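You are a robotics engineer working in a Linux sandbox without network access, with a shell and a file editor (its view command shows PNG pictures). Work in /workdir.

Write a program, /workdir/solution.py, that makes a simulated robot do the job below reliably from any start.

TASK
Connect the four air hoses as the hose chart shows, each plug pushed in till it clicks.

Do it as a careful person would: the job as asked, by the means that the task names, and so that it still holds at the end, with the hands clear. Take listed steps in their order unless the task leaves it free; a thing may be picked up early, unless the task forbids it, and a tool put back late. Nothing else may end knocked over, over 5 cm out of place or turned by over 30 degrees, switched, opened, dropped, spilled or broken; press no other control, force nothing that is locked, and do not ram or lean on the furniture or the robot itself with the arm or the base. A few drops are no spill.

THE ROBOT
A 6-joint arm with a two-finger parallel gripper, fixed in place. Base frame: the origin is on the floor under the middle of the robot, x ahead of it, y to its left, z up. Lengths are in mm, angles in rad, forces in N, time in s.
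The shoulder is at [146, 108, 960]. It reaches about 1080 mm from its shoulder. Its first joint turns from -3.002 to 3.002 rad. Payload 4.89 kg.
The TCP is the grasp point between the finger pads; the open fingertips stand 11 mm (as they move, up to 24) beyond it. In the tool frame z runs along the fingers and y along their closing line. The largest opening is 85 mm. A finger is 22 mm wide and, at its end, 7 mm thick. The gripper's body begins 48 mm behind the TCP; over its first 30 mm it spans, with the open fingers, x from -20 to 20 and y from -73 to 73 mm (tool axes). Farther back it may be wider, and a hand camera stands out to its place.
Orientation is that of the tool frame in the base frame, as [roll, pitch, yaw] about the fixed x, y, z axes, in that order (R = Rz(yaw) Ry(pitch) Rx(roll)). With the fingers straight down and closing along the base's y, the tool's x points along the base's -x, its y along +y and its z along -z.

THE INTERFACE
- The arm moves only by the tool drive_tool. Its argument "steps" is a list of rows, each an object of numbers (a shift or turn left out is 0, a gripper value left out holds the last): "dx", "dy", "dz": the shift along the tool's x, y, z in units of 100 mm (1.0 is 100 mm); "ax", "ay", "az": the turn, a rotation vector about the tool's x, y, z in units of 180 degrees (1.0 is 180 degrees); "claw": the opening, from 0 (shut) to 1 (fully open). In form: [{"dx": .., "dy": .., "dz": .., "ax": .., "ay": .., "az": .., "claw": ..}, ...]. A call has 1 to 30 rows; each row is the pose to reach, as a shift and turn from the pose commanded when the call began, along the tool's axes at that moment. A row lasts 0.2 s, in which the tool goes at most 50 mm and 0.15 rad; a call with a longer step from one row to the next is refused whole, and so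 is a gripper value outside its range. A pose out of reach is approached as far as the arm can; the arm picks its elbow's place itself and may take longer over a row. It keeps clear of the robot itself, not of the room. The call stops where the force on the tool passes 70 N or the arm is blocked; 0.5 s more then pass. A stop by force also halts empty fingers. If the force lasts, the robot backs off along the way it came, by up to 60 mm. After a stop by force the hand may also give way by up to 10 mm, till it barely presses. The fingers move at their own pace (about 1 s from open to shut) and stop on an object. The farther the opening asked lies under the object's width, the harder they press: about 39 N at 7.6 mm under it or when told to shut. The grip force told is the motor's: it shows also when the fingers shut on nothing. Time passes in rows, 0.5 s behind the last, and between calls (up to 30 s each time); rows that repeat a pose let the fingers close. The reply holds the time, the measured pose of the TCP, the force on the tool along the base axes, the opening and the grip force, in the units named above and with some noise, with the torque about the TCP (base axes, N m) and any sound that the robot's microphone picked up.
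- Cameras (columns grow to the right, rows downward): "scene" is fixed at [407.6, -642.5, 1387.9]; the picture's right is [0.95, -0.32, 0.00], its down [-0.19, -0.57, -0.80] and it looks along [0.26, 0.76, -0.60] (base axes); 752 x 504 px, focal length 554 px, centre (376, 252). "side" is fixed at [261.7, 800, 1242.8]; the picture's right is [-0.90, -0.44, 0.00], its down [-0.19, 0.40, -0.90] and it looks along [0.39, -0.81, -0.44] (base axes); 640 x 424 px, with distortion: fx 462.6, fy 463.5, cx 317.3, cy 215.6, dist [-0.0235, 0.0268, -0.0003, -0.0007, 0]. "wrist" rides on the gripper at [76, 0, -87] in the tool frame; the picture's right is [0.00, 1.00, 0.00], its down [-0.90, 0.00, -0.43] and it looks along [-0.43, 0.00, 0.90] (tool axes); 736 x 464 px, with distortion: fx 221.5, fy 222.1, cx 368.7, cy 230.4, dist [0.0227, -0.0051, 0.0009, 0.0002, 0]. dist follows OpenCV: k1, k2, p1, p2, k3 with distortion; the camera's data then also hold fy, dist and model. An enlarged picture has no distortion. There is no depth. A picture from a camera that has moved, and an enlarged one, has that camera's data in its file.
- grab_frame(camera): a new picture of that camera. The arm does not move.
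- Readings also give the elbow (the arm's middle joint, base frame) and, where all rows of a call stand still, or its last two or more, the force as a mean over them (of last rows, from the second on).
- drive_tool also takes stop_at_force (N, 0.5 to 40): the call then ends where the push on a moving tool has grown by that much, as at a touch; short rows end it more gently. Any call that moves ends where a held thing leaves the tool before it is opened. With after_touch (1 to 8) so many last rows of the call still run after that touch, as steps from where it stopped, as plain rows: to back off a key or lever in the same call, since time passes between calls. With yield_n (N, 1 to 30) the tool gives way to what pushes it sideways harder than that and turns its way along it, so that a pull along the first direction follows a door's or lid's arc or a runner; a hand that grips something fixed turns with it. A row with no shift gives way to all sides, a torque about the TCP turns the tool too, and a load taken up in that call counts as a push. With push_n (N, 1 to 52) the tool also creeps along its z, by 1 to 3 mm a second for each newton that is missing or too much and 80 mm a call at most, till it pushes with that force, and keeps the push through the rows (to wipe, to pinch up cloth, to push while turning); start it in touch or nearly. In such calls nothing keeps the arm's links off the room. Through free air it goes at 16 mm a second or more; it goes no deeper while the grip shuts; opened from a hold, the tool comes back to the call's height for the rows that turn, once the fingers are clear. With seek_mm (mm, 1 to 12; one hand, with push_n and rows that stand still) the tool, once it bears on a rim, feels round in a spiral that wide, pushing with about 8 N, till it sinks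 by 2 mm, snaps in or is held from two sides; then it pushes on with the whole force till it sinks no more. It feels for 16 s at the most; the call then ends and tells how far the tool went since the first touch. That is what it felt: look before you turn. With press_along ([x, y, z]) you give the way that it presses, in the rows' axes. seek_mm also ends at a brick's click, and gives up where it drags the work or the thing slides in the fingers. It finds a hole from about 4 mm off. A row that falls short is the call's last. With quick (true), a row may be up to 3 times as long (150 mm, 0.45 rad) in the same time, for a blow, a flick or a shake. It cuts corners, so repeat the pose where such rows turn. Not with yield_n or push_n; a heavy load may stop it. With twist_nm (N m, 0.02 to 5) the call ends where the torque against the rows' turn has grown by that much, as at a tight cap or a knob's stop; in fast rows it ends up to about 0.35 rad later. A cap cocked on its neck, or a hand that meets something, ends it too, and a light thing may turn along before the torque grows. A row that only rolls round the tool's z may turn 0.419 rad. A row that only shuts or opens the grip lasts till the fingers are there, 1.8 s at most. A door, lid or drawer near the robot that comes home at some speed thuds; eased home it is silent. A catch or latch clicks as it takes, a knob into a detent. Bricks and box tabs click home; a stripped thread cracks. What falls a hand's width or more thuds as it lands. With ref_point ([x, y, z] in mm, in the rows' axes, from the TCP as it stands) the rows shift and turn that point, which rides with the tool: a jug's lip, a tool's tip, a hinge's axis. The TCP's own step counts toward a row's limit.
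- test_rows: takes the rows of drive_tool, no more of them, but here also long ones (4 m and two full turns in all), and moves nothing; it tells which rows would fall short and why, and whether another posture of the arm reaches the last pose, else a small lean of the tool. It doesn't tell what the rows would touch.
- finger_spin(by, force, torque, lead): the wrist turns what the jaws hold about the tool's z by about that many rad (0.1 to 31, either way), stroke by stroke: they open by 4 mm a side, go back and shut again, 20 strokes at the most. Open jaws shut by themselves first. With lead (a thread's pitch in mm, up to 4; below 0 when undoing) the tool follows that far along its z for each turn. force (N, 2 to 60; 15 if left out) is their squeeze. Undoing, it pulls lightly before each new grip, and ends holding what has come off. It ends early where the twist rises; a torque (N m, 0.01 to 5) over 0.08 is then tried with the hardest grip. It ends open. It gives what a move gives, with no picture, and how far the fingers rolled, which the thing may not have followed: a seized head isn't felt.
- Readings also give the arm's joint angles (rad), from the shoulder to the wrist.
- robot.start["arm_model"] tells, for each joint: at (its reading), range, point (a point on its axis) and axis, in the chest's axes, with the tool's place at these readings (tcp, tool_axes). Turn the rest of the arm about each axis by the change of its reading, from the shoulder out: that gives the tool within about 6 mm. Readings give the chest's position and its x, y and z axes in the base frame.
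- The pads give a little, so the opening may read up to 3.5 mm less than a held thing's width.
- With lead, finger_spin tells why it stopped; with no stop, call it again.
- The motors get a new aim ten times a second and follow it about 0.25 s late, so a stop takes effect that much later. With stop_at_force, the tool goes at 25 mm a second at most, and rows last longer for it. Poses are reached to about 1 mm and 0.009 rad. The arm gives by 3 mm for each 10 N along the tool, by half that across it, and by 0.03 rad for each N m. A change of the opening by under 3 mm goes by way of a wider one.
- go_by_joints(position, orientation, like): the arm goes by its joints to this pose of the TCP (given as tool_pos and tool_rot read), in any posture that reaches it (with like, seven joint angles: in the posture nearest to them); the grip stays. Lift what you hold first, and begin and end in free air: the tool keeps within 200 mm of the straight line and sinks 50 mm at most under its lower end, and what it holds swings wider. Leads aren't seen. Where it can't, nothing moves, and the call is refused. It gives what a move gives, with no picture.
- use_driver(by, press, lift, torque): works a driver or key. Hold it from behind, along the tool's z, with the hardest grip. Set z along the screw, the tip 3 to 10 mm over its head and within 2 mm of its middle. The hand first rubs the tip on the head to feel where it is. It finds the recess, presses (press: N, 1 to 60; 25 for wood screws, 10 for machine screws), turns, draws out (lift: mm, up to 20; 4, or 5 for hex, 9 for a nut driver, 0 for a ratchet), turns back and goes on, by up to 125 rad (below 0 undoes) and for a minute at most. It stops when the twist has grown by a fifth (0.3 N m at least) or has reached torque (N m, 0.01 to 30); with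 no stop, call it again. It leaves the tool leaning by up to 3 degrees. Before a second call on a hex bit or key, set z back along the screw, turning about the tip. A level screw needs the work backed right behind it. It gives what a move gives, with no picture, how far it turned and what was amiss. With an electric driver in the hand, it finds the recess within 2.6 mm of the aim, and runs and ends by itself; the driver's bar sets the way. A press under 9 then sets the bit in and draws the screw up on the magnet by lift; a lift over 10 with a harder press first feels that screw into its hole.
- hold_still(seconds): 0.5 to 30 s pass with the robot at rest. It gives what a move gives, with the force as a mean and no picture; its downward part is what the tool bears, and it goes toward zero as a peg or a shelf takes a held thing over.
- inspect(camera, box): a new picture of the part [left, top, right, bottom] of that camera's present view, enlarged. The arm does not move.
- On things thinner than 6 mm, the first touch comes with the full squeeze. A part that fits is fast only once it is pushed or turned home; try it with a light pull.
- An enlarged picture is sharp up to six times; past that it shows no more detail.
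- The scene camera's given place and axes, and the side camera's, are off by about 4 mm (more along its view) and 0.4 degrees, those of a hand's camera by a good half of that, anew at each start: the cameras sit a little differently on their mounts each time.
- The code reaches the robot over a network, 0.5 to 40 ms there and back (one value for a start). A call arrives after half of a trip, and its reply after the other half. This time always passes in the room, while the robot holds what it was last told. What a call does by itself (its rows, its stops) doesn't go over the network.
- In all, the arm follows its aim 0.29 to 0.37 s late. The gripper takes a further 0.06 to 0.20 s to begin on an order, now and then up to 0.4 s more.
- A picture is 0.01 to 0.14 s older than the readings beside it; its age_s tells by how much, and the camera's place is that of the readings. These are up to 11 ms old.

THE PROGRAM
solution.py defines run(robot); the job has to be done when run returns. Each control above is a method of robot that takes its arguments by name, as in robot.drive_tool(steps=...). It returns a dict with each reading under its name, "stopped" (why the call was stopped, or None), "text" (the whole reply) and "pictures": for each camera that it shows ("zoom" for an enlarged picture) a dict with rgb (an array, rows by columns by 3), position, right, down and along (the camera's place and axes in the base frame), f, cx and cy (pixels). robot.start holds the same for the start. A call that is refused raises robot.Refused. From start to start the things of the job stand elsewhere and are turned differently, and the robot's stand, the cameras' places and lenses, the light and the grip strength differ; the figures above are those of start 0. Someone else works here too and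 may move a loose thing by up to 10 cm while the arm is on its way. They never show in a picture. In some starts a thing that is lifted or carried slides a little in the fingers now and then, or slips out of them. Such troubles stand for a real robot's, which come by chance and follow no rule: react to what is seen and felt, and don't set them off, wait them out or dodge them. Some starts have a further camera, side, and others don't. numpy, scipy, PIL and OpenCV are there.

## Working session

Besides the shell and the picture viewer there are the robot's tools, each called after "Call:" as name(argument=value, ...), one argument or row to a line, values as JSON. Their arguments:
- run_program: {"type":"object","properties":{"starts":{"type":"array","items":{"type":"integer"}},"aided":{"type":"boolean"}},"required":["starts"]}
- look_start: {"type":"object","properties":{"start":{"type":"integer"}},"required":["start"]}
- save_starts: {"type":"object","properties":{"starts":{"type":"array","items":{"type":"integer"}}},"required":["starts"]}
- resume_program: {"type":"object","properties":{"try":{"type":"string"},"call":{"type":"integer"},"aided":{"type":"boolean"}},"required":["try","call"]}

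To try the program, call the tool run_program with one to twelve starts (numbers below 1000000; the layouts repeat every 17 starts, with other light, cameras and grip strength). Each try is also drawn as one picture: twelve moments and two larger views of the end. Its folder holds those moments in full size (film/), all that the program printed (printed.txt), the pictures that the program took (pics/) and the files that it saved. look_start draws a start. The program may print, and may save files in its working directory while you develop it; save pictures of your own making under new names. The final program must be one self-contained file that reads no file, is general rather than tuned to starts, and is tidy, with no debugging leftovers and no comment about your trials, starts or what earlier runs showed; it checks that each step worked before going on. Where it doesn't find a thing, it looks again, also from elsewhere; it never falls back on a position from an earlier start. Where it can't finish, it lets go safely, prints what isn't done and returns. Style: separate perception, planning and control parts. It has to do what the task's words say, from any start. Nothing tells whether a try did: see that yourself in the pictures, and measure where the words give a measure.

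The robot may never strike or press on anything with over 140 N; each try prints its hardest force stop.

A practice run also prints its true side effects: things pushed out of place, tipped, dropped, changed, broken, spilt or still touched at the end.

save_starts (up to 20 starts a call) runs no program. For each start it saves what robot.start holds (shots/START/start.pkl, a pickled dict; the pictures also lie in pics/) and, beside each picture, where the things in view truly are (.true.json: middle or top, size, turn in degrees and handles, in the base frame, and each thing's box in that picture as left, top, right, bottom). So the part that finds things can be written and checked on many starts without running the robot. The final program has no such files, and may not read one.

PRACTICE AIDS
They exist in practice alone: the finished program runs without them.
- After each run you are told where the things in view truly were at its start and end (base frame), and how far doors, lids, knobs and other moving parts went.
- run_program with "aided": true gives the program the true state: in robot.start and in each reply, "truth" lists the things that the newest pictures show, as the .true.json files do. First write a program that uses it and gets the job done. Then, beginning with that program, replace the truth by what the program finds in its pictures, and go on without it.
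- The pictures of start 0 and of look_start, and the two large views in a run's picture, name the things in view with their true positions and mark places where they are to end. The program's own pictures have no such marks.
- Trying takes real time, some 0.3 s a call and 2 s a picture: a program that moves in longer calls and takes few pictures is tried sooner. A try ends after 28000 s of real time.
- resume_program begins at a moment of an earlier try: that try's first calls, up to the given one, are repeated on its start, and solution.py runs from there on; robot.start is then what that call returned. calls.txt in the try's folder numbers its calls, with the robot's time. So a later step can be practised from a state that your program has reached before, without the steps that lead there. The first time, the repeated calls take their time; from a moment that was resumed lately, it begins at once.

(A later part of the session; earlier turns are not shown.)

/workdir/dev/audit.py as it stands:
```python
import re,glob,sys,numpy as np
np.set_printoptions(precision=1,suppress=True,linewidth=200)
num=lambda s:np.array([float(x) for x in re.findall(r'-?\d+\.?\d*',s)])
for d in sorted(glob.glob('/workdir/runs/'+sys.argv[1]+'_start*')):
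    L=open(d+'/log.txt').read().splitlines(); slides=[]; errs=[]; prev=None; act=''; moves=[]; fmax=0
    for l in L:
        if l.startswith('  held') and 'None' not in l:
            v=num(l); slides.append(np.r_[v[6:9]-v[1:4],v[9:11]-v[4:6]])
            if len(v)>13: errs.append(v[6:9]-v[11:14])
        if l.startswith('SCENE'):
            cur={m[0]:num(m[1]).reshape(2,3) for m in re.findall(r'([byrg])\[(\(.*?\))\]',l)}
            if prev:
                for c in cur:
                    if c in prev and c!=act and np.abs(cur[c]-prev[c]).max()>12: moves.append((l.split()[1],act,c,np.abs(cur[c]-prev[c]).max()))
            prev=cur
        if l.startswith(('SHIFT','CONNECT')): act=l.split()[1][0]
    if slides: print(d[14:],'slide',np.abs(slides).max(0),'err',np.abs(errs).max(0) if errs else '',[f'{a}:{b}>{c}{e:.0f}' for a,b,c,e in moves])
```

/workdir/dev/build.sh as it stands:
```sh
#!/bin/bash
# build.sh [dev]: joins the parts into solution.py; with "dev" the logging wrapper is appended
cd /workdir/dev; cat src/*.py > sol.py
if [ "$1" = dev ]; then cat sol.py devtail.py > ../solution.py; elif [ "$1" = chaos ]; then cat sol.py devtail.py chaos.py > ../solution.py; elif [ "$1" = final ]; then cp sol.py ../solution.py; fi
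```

Call:
run_program(
  starts=[697386,287993,829835,402847,889337,772646,940944,827720,729830,593926,35716,939643],
)

```text
start 697386: the program ran to its end; ended at 658 s after 406 calls; force stops 0; side effects: none; picture: runs/018_start697386/film.png
truly, at the start (base frame, mm): blue air hose middle [571.0, 445.0, 744.0]; blue hose plug middle [677.0, 517.0, 748.0], turned -84.0 degrees; blue hose plug middle [691.0, 398.0, 748.0], turned -84.0 degrees; yellow air hose middle [592.0, 275.0, 744.0]; yellow hose plug middle [712.0, 322.0, 748.0], turned -96.0 degrees; yellow hose plug middle [699.0, 203.0, 748.0], turned -96.0 degrees; red air hose middle [584.0, 75.0, 744.0]; red hose plug middle [702.0, 124.0, 748.0], turned -94.0 degrees; red hose plug middle [693.0, 5.0, 748.0], turned -97.0 degrees; green air hose middle [582.0, -66.0, 744.0]; green hose plug middle [713.0, -71.0, 748.0], turned -118.0 degrees; green hose plug middle [651.0, -174.0, 748.0], turned -120.0 degrees
truly, at the end (base frame, mm): blue air hose middle [696.0, 349.0, 772.0]; blue hose plug middle [798.0, 465.0, 785.0], turned -90.0 degrees; blue hose plug middle [798.0, 231.0, 785.0], turned -91.0 degrees; yellow air hose middle [689.0, 265.0, 768.0]; yellow hose plug middle [798.0, 350.0, 785.0], turned -90.0 degrees; yellow hose plug middle [798.0, 180.0, 785.0], turned -90.0 degrees; red air hose middle [689.0, 45.0, 768.0]; red hose plug middle [798.0, 130.0, 785.0], turned -90.0 degrees; red hose plug middle [798.0, -40.0, 785.0], turned -90.0 degrees; green air hose middle [696.0, -37.0, 772.0]; green hose plug middle [798.0, 80.0, 785.0], turned -89.0 degrees; green hose plug middle [798.0, -155.0, 785.0], turned -91.0 degrees
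All four hoses are connected.
b265 g-385 g-265 [3]* y135 [4]* r-135 [2]* [0]* [1]* [5]* [7]* [6]* | -0.9 -0.6 -1.0 -0.8 -0.6 -1.0 -1.1 -1.0 t=752

start 287993: the program ran to its end; ended at 860 s after 515 calls; force stops 0; side effects: none; picture: runs/018_start287993/film.png
truly, at the start (base frame, mm): blue air hose middle [575.0, 457.0, 744.0]; blue hose plug middle [679.0, 533.0, 748.0], turned -82.0 degrees; blue hose plug middle [697.0, 415.0, 748.0], turned -81.0 degrees; yellow air hose middle [592.0, 244.0, 746.0]; yellow hose plug middle [675.0, 352.0, 748.0], turned -65.0 degrees; yellow hose plug middle [722.0, 217.0, 748.0], turned -74.0 degrees; red air hose middle [589.0, 235.0, 744.0]; red hose plug middle [713.0, 258.0, 748.0], turned -106.0 degrees; red hose plug middle [686.0, 156.0, 748.0], turned -101.0 degrees; green air hose middle [539.0, -13.0, 744.0]; green hose plug middle [668.0, -20.0, 748.0], turned -121.0 degrees; green hose plug middle [607.0, -123.0, 748.0], turned -121.0 degrees; gold heel piece middle [478.0, -453.0, 754.0], turned -90.0 degrees; flat-soled last middle [623.0, -623.0, 796.0], turned -90.0 degrees
truly, at the end (base frame, mm): blue air hose middle [696.0, 398.0, 772.0]; blue hose plug middle [798.0, 515.0, 785.0], turned -89.0 degrees; blue hose plug middle [798.0, 281.0, 785.0], turned -91.0 degrees; yellow air hose middle [689.0, 315.0, 767.0]; yellow hose plug middle [798.0, 400.0, 785.0], turned -90.0 degrees; yellow hose plug middle [798.0, 230.0, 785.0], turned -90.0 degrees; red air hose middle [689.0, 95.0, 768.0]; red hose plug middle [798.0, 180.0, 785.0], turned -90.0 degrees; red hose plug middle [798.0, 10.0, 785.0], turned -90.0 degrees; green air hose middle [696.0, 13.0, 772.0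]; green hose plug middle [798.0, 130.0, 785.0], turned -89.0 degrees; green hose plug middle [798.0, -105.0, 785.0], turned -91.0 degrees
All four hoses are connected.
b420 b321 y221 yh141 r-158 r-40 g-385 g-265 [3]* y135 [4]* r-135 [2]* [0]* [1]* [5]* [7]* [6]* | 0.2 0.1 0.1 0.1 0.0 -0.4 -0.3 -0.1 t=933

start 829835: the program ran to its end; ended at 786 s after 464 calls; force stops 0; side effects: none; picture: runs/018_start829835/film.png
truly, at the start (base frame, mm): blue air hose middle [537.0, 471.0, 744.0]; blue hose plug middle [619.0, 570.0, 748.0], turned -67.0 degrees; blue hose plug middle [666.0, 459.0, 748.0], turned -67.0 degrees; yellow air hose middle [597.0, 328.0, 744.0]; yellow hose plug middle [701.0, 408.0, 748.0], turned -80.0 degrees; yellow hose plug middle [718.0, 289.0, 748.0], turned -80.0 degrees; red air hose middle [576.0, 224.0, 746.0]; red hose plug middle [661.0, 323.0, 749.0], turned -66.0 degrees; red hose plug middle [700.0, 217.0, 748.0], turned -64.0 degrees; green air hose middle [571.0, -57.0, 744.0]; green hose plug middle [667.0, 29.0, 748.0], turned -76.0 degrees; green hose plug middle [696.0, -88.0, 748.0], turned -76.0 degrees
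truly, at the end (base frame, mm): blue air hose middle [696.0, 448.0, 772.0]; blue hose plug middle [798.0, 565.0, 785.0], turned -90.0 degrees; blue hose plug middle [798.0, 330.0, 785.0], turned -90.0 degrees; yellow air hose middle [689.0, 365.0, 767.0]; yellow hose plug middle [798.0, 450.0, 785.0], turned -90.0 degrees; yellow hose plug middle [798.0, 280.0, 785.0], turned -90.0 degrees; red air hose middle [689.0, 145.0, 767.0]; red hose plug middle [798.0, 230.0, 785.0], turned -90.0 degrees; red hose plug middle [798.0, 60.0, 785.0], turned -90.0 degrees; green air hose middle [696.0, 63.0, 772.0]; green hose plug middle [798.0, 180.0, 785.0], turned -90.0 degrees; green hose plug middle [798.0, -55.0, 785.0], turned -90.0 degrees
All four hoses are connected.
r-142 r-41 b385 b265 g-385 g-265 [3]* y135 [4]* r-135 [2]* [0]* [1]* [5]* [7]* [6]* | -1.0 -0.5 -0.6 -0.4 -0.5 -0.7 -0.7 -0.7 t=865

start 402847: the program ran to its end; ended at 655 s after 395 calls; force stops 0; side effects: none; picture: runs/018_start402847/film.png
truly, at the start (base frame, mm): blue air hose middle [618.0, 341.0, 744.0]; blue hose plug middle [724.0, 414.0, 748.0], turned -83.0 degrees; blue hose plug middle [739.0, 295.0, 748.0], turned -83.0 degrees; yellow air hose middle [613.0, 173.0, 744.0]; yellow hose plug middle [729.0, 229.0, 748.0], turned -92.0 degrees; yellow hose plug middle [725.0, 109.0, 748.0], turned -92.0 degrees; red air hose middle [564.0, -7.0, 744.0]; red hose plug middle [688.0, 29.0, 748.0], turned -102.0 degrees; red hose plug middle [663.0, -89.0, 748.0], turned -102.0 degrees; green air hose middle [563.0, -256.0, 744.0]; green hose plug middle [632.0, -147.0, 748.0], turned -60.0 degrees; green hose plug middle [692.0, -252.0, 748.0], turned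 -60.0 degrees
truly, at the end (base frame, mm): blue air hose middle [696.0, 248.0, 772.0]; blue hose plug middle [798.0, 365.0, 785.0], turned -90.0 degrees; blue hose plug middle [798.0, 130.0, 785.0], turned -90.0 degrees; yellow air hose middle [689.0, 165.0, 767.0]; yellow hose plug middle [798.0, 250.0, 785.0], turned -90.0 degrees; yellow hose plug middle [798.0, 80.0, 785.0], turned -90.0 degrees; red air hose middle [689.0, -55.0, 767.0]; red hose plug middle [798.0, 30.0, 785.0], turned -90.0 degrees; red hose plug middle [798.0, -140.0, 785.0], turned -90.0 degrees; green air hose middle [696.0, -138.0, 772.0]; green hose plug middle [798.0, -20.0, 785.0], turned -90.0 degrees; green hose plug middle [798.0, -255.0, 785.0], turned -90.0 degrees
All four hoses are connected.
b265 g-385 g-265 [3]* y135 [4]* r-135 [2]* [0]* [1]* [5]* [7]* [6]* | -0.6 -0.4 -0.4 -0.2 -0.6 -0.9 -0.8 -0.8 t=773

start 889337: the program ran to its end; ended at 739 s after 439 calls; force stops 0; side effects: none; picture: runs/018_start889337/film.png
truly, at the start (base frame, mm): blue air hose middle [578.0, 495.0, 744.0]; blue hose plug middle [660.0, 594.0, 748.0], turned -67.0 degrees; blue hose plug middle [707.0, 484.0, 748.0], turned -67.0 degrees; yellow air hose middle [593.0, 280.0, 744.0]; yellow hose plug middle [681.0, 385.0, 748.0], turned -65.0 degrees; yellow hose plug middle [715.0, 268.0, 748.0], turned -65.0 degrees; red air hose middle [621.0, 189.0, 748.0]; red hose plug middle [744.0, 228.0, 750.0], turned -100.0 degrees; red hose plug middle [723.0, 110.0, 748.0], turned -99.0 degrees; green air hose middle [511.0, -21.0, 742.0]; green hose plug middle [607.0, 66.0, 748.0], turned -76.0 degrees; green hose plug middle [637.0, -51.0, 748.0], turned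 -75.0 degrees
truly, at the end (base frame, mm): blue air hose middle [696.0, 448.0, 772.0]; blue hose plug middle [798.0, 565.0, 785.0], turned -89.0 degrees; blue hose plug middle [798.0, 331.0, 785.0], turned -91.0 degrees; yellow air hose middle [689.0, 365.0, 767.0]; yellow hose plug middle [798.0, 450.0, 785.0], turned -90.0 degrees; yellow hose plug middle [798.0, 280.0, 785.0], turned -90.0 degrees; red air hose middle [689.0, 145.0, 767.0]; red hose plug middle [798.0, 230.0, 785.0], turned -90.0 degrees; red hose plug middle [798.0, 60.0, 785.0], turned -90.0 degrees; green air hose middle [696.0, 63.0, 772.0]; green hose plug middle [798.0, 180.0, 785.0], turned -90.0 degrees; green hose plug middle [798.0, -55.0, 785.0], turned -90.0 degrees
All four hoses are connected.
g-391 g-271 r-211 b385 b265 y40 [3]* y135 [4]* [2]* [0]* [1]* [5]* [7]* [6]* | -0.7 -0.5 -0.6 -0.2 -0.8 -0.7 -0.9 -1.1 t=801

start 772646: the program ran to its end; ended at 838 s after 514 calls; force stops 0; side effects: none; picture: runs/018_start772646/film.png
truly, at the start (base frame, mm): blue air hose middle [575.0, 457.0, 744.0]; blue hose plug middle [679.0, 533.0, 748.0], turned -82.0 degrees; blue hose plug middle [697.0, 415.0, 748.0], turned -81.0 degrees; yellow air hose middle [592.0, 244.0, 746.0]; yellow hose plug middle [675.0, 352.0, 748.0], turned -65.0 degrees; yellow hose plug middle [722.0, 217.0, 748.0], turned -74.0 degrees; red air hose middle [589.0, 235.0, 744.0]; red hose plug middle [713.0, 258.0, 748.0], turned -106.0 degrees; red hose plug middle [686.0, 156.0, 748.0], turned -101.0 degrees; green air hose middle [539.0, -13.0, 744.0]; green hose plug middle [668.0, -20.0, 748.0], turned -121.0 degrees; green hose plug middle [607.0, -123.0, 748.0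], turned -121.0 degrees
truly, at the end (base frame, mm): blue air hose middle [695.0, 398.0, 773.0]; blue hose plug middle [798.0, 514.0, 785.0], turned -89.0 degrees; blue hose plug middle [798.0, 281.0, 785.0], turned -91.0 degrees; yellow air hose middle [689.0, 315.0, 768.0]; yellow hose plug middle [798.0, 400.0, 785.0], turned -90.0 degrees; yellow hose plug middle [798.0, 230.0, 785.0], turned -90.0 degrees; red air hose middle [689.0, 95.0, 767.0]; red hose plug middle [798.0, 180.0, 785.0], turned -90.0 degrees; red hose plug middle [798.0, 10.0, 785.0], turned -90.0 degrees; green air hose middle [696.0, 13.0, 772.0]; green hose plug middle [798.0, 130.0, 785.0], turned -89.0 degrees; green hose plug middle [798.0, -104.0, 785.0], turned -91.0 degrees
All four hoses are connected.
b420 b321 y222 yh141 r-158 r-40 g-385 g-265 [3]* y135 [4]* r-135 [2]* [0]* [1]* [5]* [7]* [6]* | -0.4 -0.4 -0.1 0.1 0.2 0.2 0.1 0.5 t=905

start 940944: the program ran to its end; ended at 922 s after 547 calls; force stops 0; side effects: none; picture: runs/018_start940944/film.png
truly, at the start (base frame, mm): blue air hose middle [675.0, 442.0, 744.0]; blue hose plug middle [803.0, 439.0, 748.0], turned -119.0 degrees; blue hose plug middle [745.0, 334.0, 748.0], turned -119.0 degrees; yellow air hose middle [647.0, 132.0, 746.0]; yellow hose plug middle [748.0, 219.0, 748.0], turned -74.0 degrees; yellow hose plug middle [764.0, 109.0, 748.0], turned -71.0 degrees; red air hose middle [655.0, 13.0, 746.0]; red hose plug middle [773.0, 56.0, 749.0], turned -100.0 degrees; red hose plug middle [764.0, -59.0, 748.0], turned -97.0 degrees; green air hose middle [604.0, -263.0, 744.0]; green hose plug middle [658.0, -146.0, 748.0], turned -52.0 degrees; green hose plug middle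 [731.0, -241.0, 748.0], turned -52.0 degrees
truly, at the end (base frame, mm): blue air hose middle [746.0, 249.0, 772.0]; blue hose plug middle [848.0, 365.0, 785.0], turned -89.0 degrees; blue hose plug middle [848.0, 131.0, 785.0], turned -91.0 degrees; yellow air hose middle [739.0, 165.0, 767.0]; yellow hose plug middle [848.0, 250.0, 785.0], turned -90.0 degrees; yellow hose plug middle [848.0, 80.0, 785.0], turned -90.0 degrees; red air hose middle [739.0, -55.0, 767.0]; red hose plug middle [848.0, 30.0, 785.0], turned -90.0 degrees; red hose plug middle [848.0, -140.0, 785.0], turned -90.0 degrees; green air hose middle [746.0, -137.0, 772.0]; green hose plug middle [848.0, -20.0, 785.0], turned -89.0 degrees; green hose plug middle [848.0, -254.0, 785.0], turned -90.0 degrees
All four hoses are connected.
r104 b455 b335 y266 yh155 g-340 g-220 r-40 g-385 g-265 [3]* y135 [4]* r-135 [2]* [0]* [1]* [5]* [7]* [6]* | -1.0 -0.9 -0.9 -1.0 -1.0 -1.1 -1.1 -1.3 t=1020

start 827720: the program ran to its end; ended at 951 s after 560 calls; force stops 0; side effects: none; picture: runs/018_start827720/film.png
truly, at the start (base frame, mm): blue air hose middle [601.0, 335.0, 744.0]; blue hose plug middle [729.0, 321.0, 748.0], turned -124.0 degrees; blue hose plug middle [662.0, 221.0, 748.0], turned -124.0 degrees; yellow air hose middle [608.0, 16.0, 749.0]; yellow hose plug middle [677.0, 129.0, 749.0], turned -57.0 degrees; yellow hose plug middle [741.0, 9.0, 749.0], turned -68.0 degrees; red air hose middle [598.0, 18.0, 744.0]; red hose plug middle [719.0, 71.0, 748.0], turned -92.0 degrees; red hose plug middle [704.0, -43.0, 748.0], turned -89.0 degrees; green air hose middle [589.0, -137.0, 744.0]; green hose plug middle [710.0, -92.0, 748.0], turned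 -98.0 degrees; green hose plug middle [694.0, -211.0, 748.0], turned -98.0 degrees
truly, at the end (base frame, mm): blue air hose middle [696.0, 298.0, 772.0]; blue hose plug middle [798.0, 415.0, 785.0], turned -89.0 degrees; blue hose plug middle [798.0, 181.0, 785.0], turned -91.0 degrees; yellow air hose middle [689.0, 215.0, 767.0]; yellow hose plug middle [798.0, 300.0, 785.0], turned -90.0 degrees; yellow hose plug middle [798.0, 130.0, 785.0], turned -90.0 degrees; red air hose middle [689.0, -6.0, 767.0]; red hose plug middle [798.0, 80.0, 785.0], turned -90.0 degrees; red hose plug middle [798.0, -90.0, 785.0], turned -90.0 degrees; green air hose middle [696.0, -87.0, 772.0]; green hose plug middle [798.0, 30.0, 785.0], turned -89.0 degrees; green hose plug middle [798.0, -205.0, 785.0], turned -91.0 degrees
All four hoses are connected.
b323 b203 y114 yh23 b385 b265 y160 y40 g-385 g-265 [3]* y135 [4]* r-135 [2]* [0]* [1]* [5]* [7]* [6]* | 0.6 0.4 0.4 0.4 0.2 0.3 0.2 0.0 t=1014

start 729830: the program ran to its end; ended at 794 s after 486 calls; force stops 0; side effects: none; picture: runs/018_start729830/film.png
truly, at the start (base frame, mm): blue air hose middle [538.0, 379.0, 744.0]; blue hose plug middle [663.0, 411.0, 748.0], turned -104.0 degrees; blue hose plug middle [635.0, 294.0, 748.0], turned -104.0 degrees; yellow air hose middle [605.0, 135.0, 746.0]; yellow hose plug middle [725.0, 141.0, 748.0], turned -120.0 degrees; yellow hose plug middle [691.0, 31.0, 749.0], turned -116.0 degrees; red air hose middle [597.0, 26.0, 746.0]; red hose plug middle [717.0, 85.0, 748.0], turned -90.0 degrees; red hose plug middle [703.0, -28.0, 750.0], turned -84.0 degrees; green air hose middle [539.0, -89.0, 747.0]; green hose plug middle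 [665.0, -101.0, 749.0], turned -124.0 degrees; green hose plug middle [605.0, -198.0, 748.0], turned -119.0 degrees
truly, at the end (base frame, mm): blue air hose middle [696.0, 298.0, 772.0]; blue hose plug middle [798.0, 415.0, 785.0], turned -89.0 degrees; blue hose plug middle [798.0, 181.0, 785.0], turned -91.0 degrees; yellow air hose middle [688.0, 215.0, 768.0]; yellow hose plug middle [798.0, 300.0, 785.0], turned -90.0 degrees; yellow hose plug middle [798.0, 130.0, 785.0], turned -90.0 degrees; red air hose middle [688.0, -5.0, 767.0]; red hose plug middle [798.0, 80.0, 785.0], turned -90.0 degrees; red hose plug middle [798.0, -90.0, 785.0], turned -90.0 degrees; green air hose middle [696.0, -87.0, 772.0]; green hose plug middle [798.0, 30.0, 785.0], turned -89.0 degrees; green hose plug middle [798.0, -204.0, 785.0], turned -91.0 degrees
All four hoses are connected.
b211 r-258 y112 y34 g-417 g-317 b385 b265 r-40 [3]* [4]* [2]* [0]* [1]* [5]* [7]* [6]* | -0.9 -1.0 -0.9 -0.8 -0.9 -1.2 -0.9 -1.1 t=875

start 593926: the program ran to its end; ended at 758 s after 463 calls; force stops 0; side effects: none; picture: runs/018_start593926/film.png
truly, at the start (base frame, mm): blue air hose middle [537.0, 471.0, 744.0]; blue hose plug middle [619.0, 570.0, 748.0], turned -67.0 degrees; blue hose plug middle [665.0, 459.0, 748.0], turned -67.0 degrees; yellow air hose middle [597.0, 328.0, 744.0]; yellow hose plug middle [701.0, 408.0, 748.0], turned -80.0 degrees; yellow hose plug middle [718.0, 289.0, 748.0], turned -80.0 degrees; red air hose middle [576.0, 224.0, 746.0]; red hose plug middle [661.0, 323.0, 749.0], turned -66.0 degrees; red hose plug middle [700.0, 218.0, 748.0], turned -64.0 degrees; green air hose middle [571.0, -57.0, 744.0];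 green hose plug middle [667.0, 29.0, 748.0], turned -76.0 degrees; green hose plug middle [696.0, -88.0, 748.0], turned -76.0 degrees; gold heel piece middle [478.0, -403.0, 754.0], turned -90.0 degrees
truly, at the end (base frame, mm): blue air hose middle [696.0, 448.0, 772.0]; blue hose plug middle [798.0, 565.0, 785.0], turned -90.0 degrees; blue hose plug middle [798.0, 331.0, 785.0], turned -90.0 degrees; yellow air hose middle [689.0, 365.0, 766.0]; yellow hose plug middle [798.0, 450.0, 785.0], turned -90.0 degrees; yellow hose plug middle [798.0, 280.0, 785.0], turned -90.0 degrees; red air hose middle [689.0, 145.0, 767.0]; red hose plug middle [798.0, 230.0, 785.0], turned -90.0 degrees; red hose plug middle [798.0, 60.0, 785.0], turned -90.0 degrees; green air hose middle [696.0, 63.0, 772.0]; green hose plug middle [798.0, 180.0, 785.0], turned -89.0 degrees; green hose plug middle [798.0, -55.0, 785.0], turned -90.0 degrees
All four hoses are connected.
r-142 r-41 b385 b265 g-385 g-265 [3]* y135 [4]* r-135 [2]* [0]* [1]* [5]* [7]* [6]* | -0.1 0.4 0.3 0.3 0.5 0.3 0.6 0.4 t=844

start 35716: the program ran to its end; ended at 764 s after 480 calls; force stops 0; side effects: none; picture: runs/018_start35716/film.png
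truly, at the start (base frame, mm): blue air hose middle [578.0, 495.0, 744.0]; blue hose plug middle [660.0, 594.0, 748.0], turned -67.0 degrees; blue hose plug middle [707.0, 484.0, 748.0], turned -67.0 degrees; yellow air hose middle [593.0, 280.0, 744.0]; yellow hose plug middle [681.0, 385.0, 748.0], turned -65.0 degrees; yellow hose plug middle [715.0, 268.0, 748.0], turned -65.0 degrees; red air hose middle [621.0, 189.0, 748.0]; red hose plug middle [744.0, 228.0, 750.0], turned -100.0 degrees; red hose plug middle [723.0, 110.0, 748.0], turned -99.0 degrees; green air hose middle [511.0, -21.0, 742.0]; green hose plug middle [607.0, 66.0, 748.0], turned -76.0 degrees; green hose plug middle [637.0, -51.0, 748.0], turned -75.0 degrees
truly, at the end (base frame, mm): blue air hose middle [696.0, 448.0, 772.0]; blue hose plug middle [798.0, 565.0, 785.0], turned -89.0 degrees; blue hose plug middle [798.0, 330.0, 785.0], turned -91.0 degrees; yellow air hose middle [689.0, 365.0, 767.0]; yellow hose plug middle [798.0, 450.0, 785.0], turned -90.0 degrees; yellow hose plug middle [798.0, 280.0, 785.0], turned -90.0 degrees; red air hose middle [688.0, 145.0, 768.0]; red hose plug middle [798.0, 230.0, 785.0], turned -90.0 degrees; red hose plug middle [798.0, 60.0, 785.0], turned -90.0 degrees; green air hose middle [696.0, 63.0, 772.0]; green hose plug middle [798.0, 180.0, 785.0], turned -89.0 degrees; green hose plug middle [798.0, -55.0, 785.0], turned -91.0 degrees
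All four hoses are connected.
g-389 g-269 r-209 b385 b265 y40 [3]* y135 [4]* r-135 [2]* [0]* [1]* [5]* [7]* [6]* | -0.8 0.3 -0.5 -0.2 -0.1 -0.1 -0.4 -0.2 t=841

start 939643: the program ran to its end; ended at 813 s after 500 calls; force stops 0; side effects: none; picture: runs/018_start939643/film.png
truly, at the start (base frame, mm): blue air hose middle [424.0, 403.0, 746.0]; blue hose plug middle [540.0, 461.0, 748.0], turned -91.0 degrees; blue hose plug middle [535.0, 327.0, 749.0], turned -99.0 degrees; yellow air hose middle [502.0, 334.0, 744.0]; yellow hose plug middle [617.0, 393.0, 748.0], turned -92.0 degrees; yellow hose plug middle [614.0, 272.0, 748.0], turned -90.0 degrees; red air hose middle [477.0, 82.0, 744.0]; red hose plug middle [537.0, 196.0, 748.0], turned -56.0 degrees; red hose plug middle [605.0, 97.0, 748.0], turned -56.0 degrees; green air hose middle [499.0, -62.0, 744.0]; green hose plug middle [624.0, -34.0, 748.0], turned -105.0 degrees; green hose plug middle [593.0, -149.0, 748.0], turned -105.0 degrees
truly, at the end (base frame, mm): blue air hose middle [595.0, 398.0, 772.0]; blue hose plug middle [697.0, 515.0, 785.0], turned -89.0 degrees; blue hose plug middle [698.0, 281.0, 785.0], turned -91.0 degrees; yellow air hose middle [588.0, 315.0, 767.0]; yellow hose plug middle [698.0, 400.0, 785.0], turned -90.0 degrees; yellow hose plug middle [698.0, 230.0, 785.0], turned -90.0 degrees; red air hose middle [588.0, 95.0, 768.0]; red hose plug middle [698.0, 180.0, 785.0], turned -90.0 degrees; red hose plug middle [698.0, 10.0, 785.0], turned -90.0 degrees; green air hose middle [595.0, 13.0, 773.0]; green hose plug middle [697.0, 130.0, 785.0], turned -89.0 degrees; green hose plug middle [698.0, -104.0, 785.0], turned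 -92.0 degrees
All four hoses are connected.
b331 b241 b385 b265 r-160 r-40 g-265 [3]* y135 [4]~* r-135 [2]* [0]~* [1]* [5]* [7]* [6]* | 0.1 -0.2 -0.4 0.1 -0.2 0.3 -0.4 -0.3 t=892
```

```bash
cd /workdir/dev; python audit.py 018; python - <<'E'
import re,glob,numpy as np
for d in sorted(glob.glob('/workdir/runs/018_start*')):
    t=open(d+'/log.txt').read()
    F=np.array([[float(x) for x in m] for m in re.findall(r'\[(-?[\d.]+), (-?[\d.]+), (-?[\d.]+)\]',t)])
    print(d[14:],'max|F|',np.linalg.norm(F,axis=1).max().round(1),'max Fz',F[:,2].max(),'setbacks',t.count('SETBACK'),'thud',t.count('thud'),'snaps',t.count('snap'))
E
./build.sh final; md5sum ../solution.py; python -c "
import random
random.seed(11)
print([17*random.randrange(200,58000)+l for l in (12,13,14,15,16,0,3,5,7,9,10,11)])"
```

```text
018_start287993 slide [0.9 1.5 0.1 0.7 1. ] err  []
018_start35716 slide [1.8 0.6 0.2 0.6 1.1] err  []
018_start402847 slide [0.4 0.3 0.1 0.9 1. ] err  []
018_start593926 slide [0.8 0.5 0.1 0.5 0.8] err  []
018_start697386 slide [1.3 2.  0.1 1.7 1. ] err  []
018_start729830 slide [0.5 1.2 0.1 1.1 1. ] err  ['24:r>y22']
018_start772646 slide [0.7 0.8 0.2 1.  1.2] err  []
018_start827720 slide [0.7 0.7 0.1 1.2 0.7] err  []
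018_start829835 slide [0.9 1.1 0.1 0.7 0.8] err  []
018_start889337 slide [0.5 0.8 0.1 0.8 0.8] err  []
018_start939643 slide [1.5 3.1 0.1 2.4 2.3] err  []
018_start940944 slide [0.9 0.3 0.1 0.8 1.8] err  ['103:r>y16']
018_start287993 max|F| 5.1 max Fz 2.1 setbacks 0 thud 0 snaps 8
018_start35716 max|F| 6.9 max Fz 2.6 setbacks 0 thud 0 snaps 8
018_start402847 max|F| 26.1 max Fz 4.4 setbacks 0 thud 0 snaps 8
018_start593926 max|F| 5.5 max Fz 3.3 setbacks 0 thud 0 snaps 8
018_start697386 max|F| 6.2 max Fz 2.8 setbacks 0 thud 0 snaps 8
018_start729830 max|F| 5.7 max Fz 2.2 setbacks 0 thud 0 snaps 8
018_start772646 max|F| 5.9 max Fz 3.0 setbacks 0 thud 0 snaps 8
018_start827720 max|F| 6.5 max Fz 2.8 setbacks 0 thud 0 snaps 8
018_start829835 max|F| 24.2 max Fz 4.3 setbacks 0 thud 0 snaps 8
018_start889337 max|F| 4.9 max Fz 2.3 setbacks 0 thud 0 snaps 8
018_start939643 max|F| 1347.3 max Fz 1314.1 setbacks 0 thud 0 snaps 8
018_start940944 max|F| 5.0 max Fz 2.0 setbacks 0 thud 0 snaps 8
c7083c41bbdd536dffe7c068f4e0776a  ../solution.py
[507411, 967942, 627059, 958050, 873765, 522172, 506790, 569182, 956019, 657807, 214975, 209128]
```

```bash
cd /workdir; grep -n "1314.1" runs/018_start939643/log.txt | cut -c1-700; echo; grep -n "^bench\|^groups\|held\|SEEK" runs/018_start939643/log.txt | cut -c1-170; echo; awk '/CONNECT red.*manifold 2/{f=1} f{print; n++} n>22{exit}' runs/018_start939643/log.txt | cut -c1-200
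```

```text
149:    428.4 [-24.2 -26.4  65.8] [0.1, -0.8, 0.3] 16.4  stopped in row 5: it sank and bears again, or is held from two sides; the commanded pose is now the measured o SEEK [0.079, 0.586, 0.0, 1.803, 2.553, 1.585, 0.08] elbow: [296.2, 24.6, 1314.1] joints allow a turn about the tool's z of: [2.967, -3.142] the tool went since the first touch: [5.0, -0.1, 1.0] chest position: [0.2, -0.1, 960.3] chest axes: [[1.0, 0.0, 0.0], [0.0, 1.0, 0.0], [0.0, 0.0, 1.0]] stopped in row 5: it sank and bears again, or is held from two sides; the commanded pose is now the measured one

1:groups [3, 3, 3, 3, 3, 3, 3, 3]
2:bench [713.5 206.8 740.2] (np.float64(0.05945592653194075), np.float64(0.0)) [-0.4 -3.3  3.8] [ 310.   195.    75.1   25.   -25.   -75.  -195.  -310.1]
109:  held 66 [-65.   25.6  44.5] [-0.4  0.3] -> [-64.6  27.3  44.4] [-0.3  0.4] 
145:  held 81 [-66.1 -25.6  44.8] [ 0.2 -0.1] -> [-65.7 -23.8  44.7] [0.7 0.7] 
149:    428.4 [-24.2 -26.4  65.8] [0.1, -0.8, 0.3] 16.4  stopped in row 5: it sank and bears again, or is held from two sides; the commanded pose is now the measured o SE
179:  held 96 [-64.   75.6  44.9] [ 0.  -0.3] -> [-62.9  77.4  44.8] [-0.1 -0.1] 
202:  held 104 [-64.3 309.1  45.2] [-0.1 -0.1] -> [-64.  311.4  45.2] [1.3 0.6] 
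206:    571.6 [-24.2 309.6  65.6] [-2.0, -1.4, 0.8] 16.8  stopped in row 5: it sank and bears again, or is held from two sides; the commanded pose is now the measured o S
222:  held 112 [-65.  195.   44.9] [ 0.1 -0.1] -> [-64.9 196.6  44.8] [ 0.5 -0. ] 
241:  held 120 [-63.6 -75.2  44.6] [ 0.3 -0.1] -> [-62.5 -72.2  44.5] [2.7 2.2] 
264:  held 128 [ -64.6 -310.4   44.4] [0.5 0.1] -> [ -63.1 -307.3   44.3] [1.8 1.9] 
283:  held 136 [ -65.  -195.8   44.7] [-0.1  0. ] -> [ -64.1 -194.1   44.6] [-0.   0.4] 

CONNECT red [-112.   -38.     8.6] manifold 2 45
    401.6 [-120.9  -37.    96.6] [0.0, 0.8, 0.6] 24.6   
  lying 80 [-112.   -38.     8.6] [0. 0.] -> [-113.1  -37.8    8.2] [1.2 0.3] 
    405.0 [-118.6  -38.1   96.5] [0.3, 0.8, 0.5] 24.6   
    407.7 [-117.9  -37.5   49.9] [0.0, -0.2, 0.0] 24.6   
    409.5 [-118.7  -38.7   27.8] [0.7, 0.2, -0.7] 24.6   
    410.8 [-118.7  -38.7   27.9] [0.3, 0.5, 0.6] 16.8   
    413.1 [-118.7  -37.7   66.1] [0.4, -0.2, -0.4] 16.8   
    415.9 [-71.1 -24.3  63.8] [0.4, -0.1, 0.0] 16.8   
    416.9 [-71.7 -25.5  64.5] [-0.9, -0.3, -0.9] 16.8   
  held 81 [-66.1 -25.6  44.8] [ 0.2 -0.1] -> [-65.7 -23.8  44.7] [0.7 0.7] 
    419.8 [-38.5 -27.4  64.9] [-0.9, 0.6, -0.9] 16.8   
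    420.8 [-40.3 -26.9  64.9] [-0.7, 0.2, -1.0] 16.8   
    423.3 [-31.7 -26.1  64.6] [0.5, -1.0, 2.1] 16.4  stopped in row 10: the force on the tool changed by as much as was asked; the commanded pose now lies on the r 
    428.4 [-24.2 -26.4  65.8] [0.1, -0.8, 0.3] 16.4  stopped in row 5: it sank and bears again, or is held from two sides; the commanded pose is now the measured o SEEK [0.079, 0.586, 0.0, 1.803, 2.55
    430.9 [-19.5 -26.6  65.4] [-2.1, -0.4, 2.5] 16.4 snap stopped in row 10: the force on the tool changed by as much as was asked; the commanded pose now lies on the r 
    432.1 [-18.5 -26.4  64.6] [0.5, -0.1, -0.7] 25.8   
    433.6 [-24.8 -25.4 125.4] [0.0, -0.1, 0.1] 25.8   
SCENE 82 b[(-114,386,9),(-114,264,9)]y[(-78,152,9),(-15,24,45)]r[(-15,-24,45),(-94,-174,9)]g[(-114,-264,9),(-122,-356,10)] ['r/y', 'r/y']
SHIFT red [ -94.  -174.     9.1] behind 0.0 to [ -85.  -135.     8.5] 30
    452.5 [-101.1 -167.6  100.5] [0.8, 0.3, -0.7] 25.6   
  lying 88 [ -94.  -174.     9.1] [-24.  -0.] -> [ -95.  -173.2    8.3] [-25.    0.6] 
    455.4 [ -99.2 -171.7  100.3] [-0.3, 0.3, 0.6] 25.6   
```

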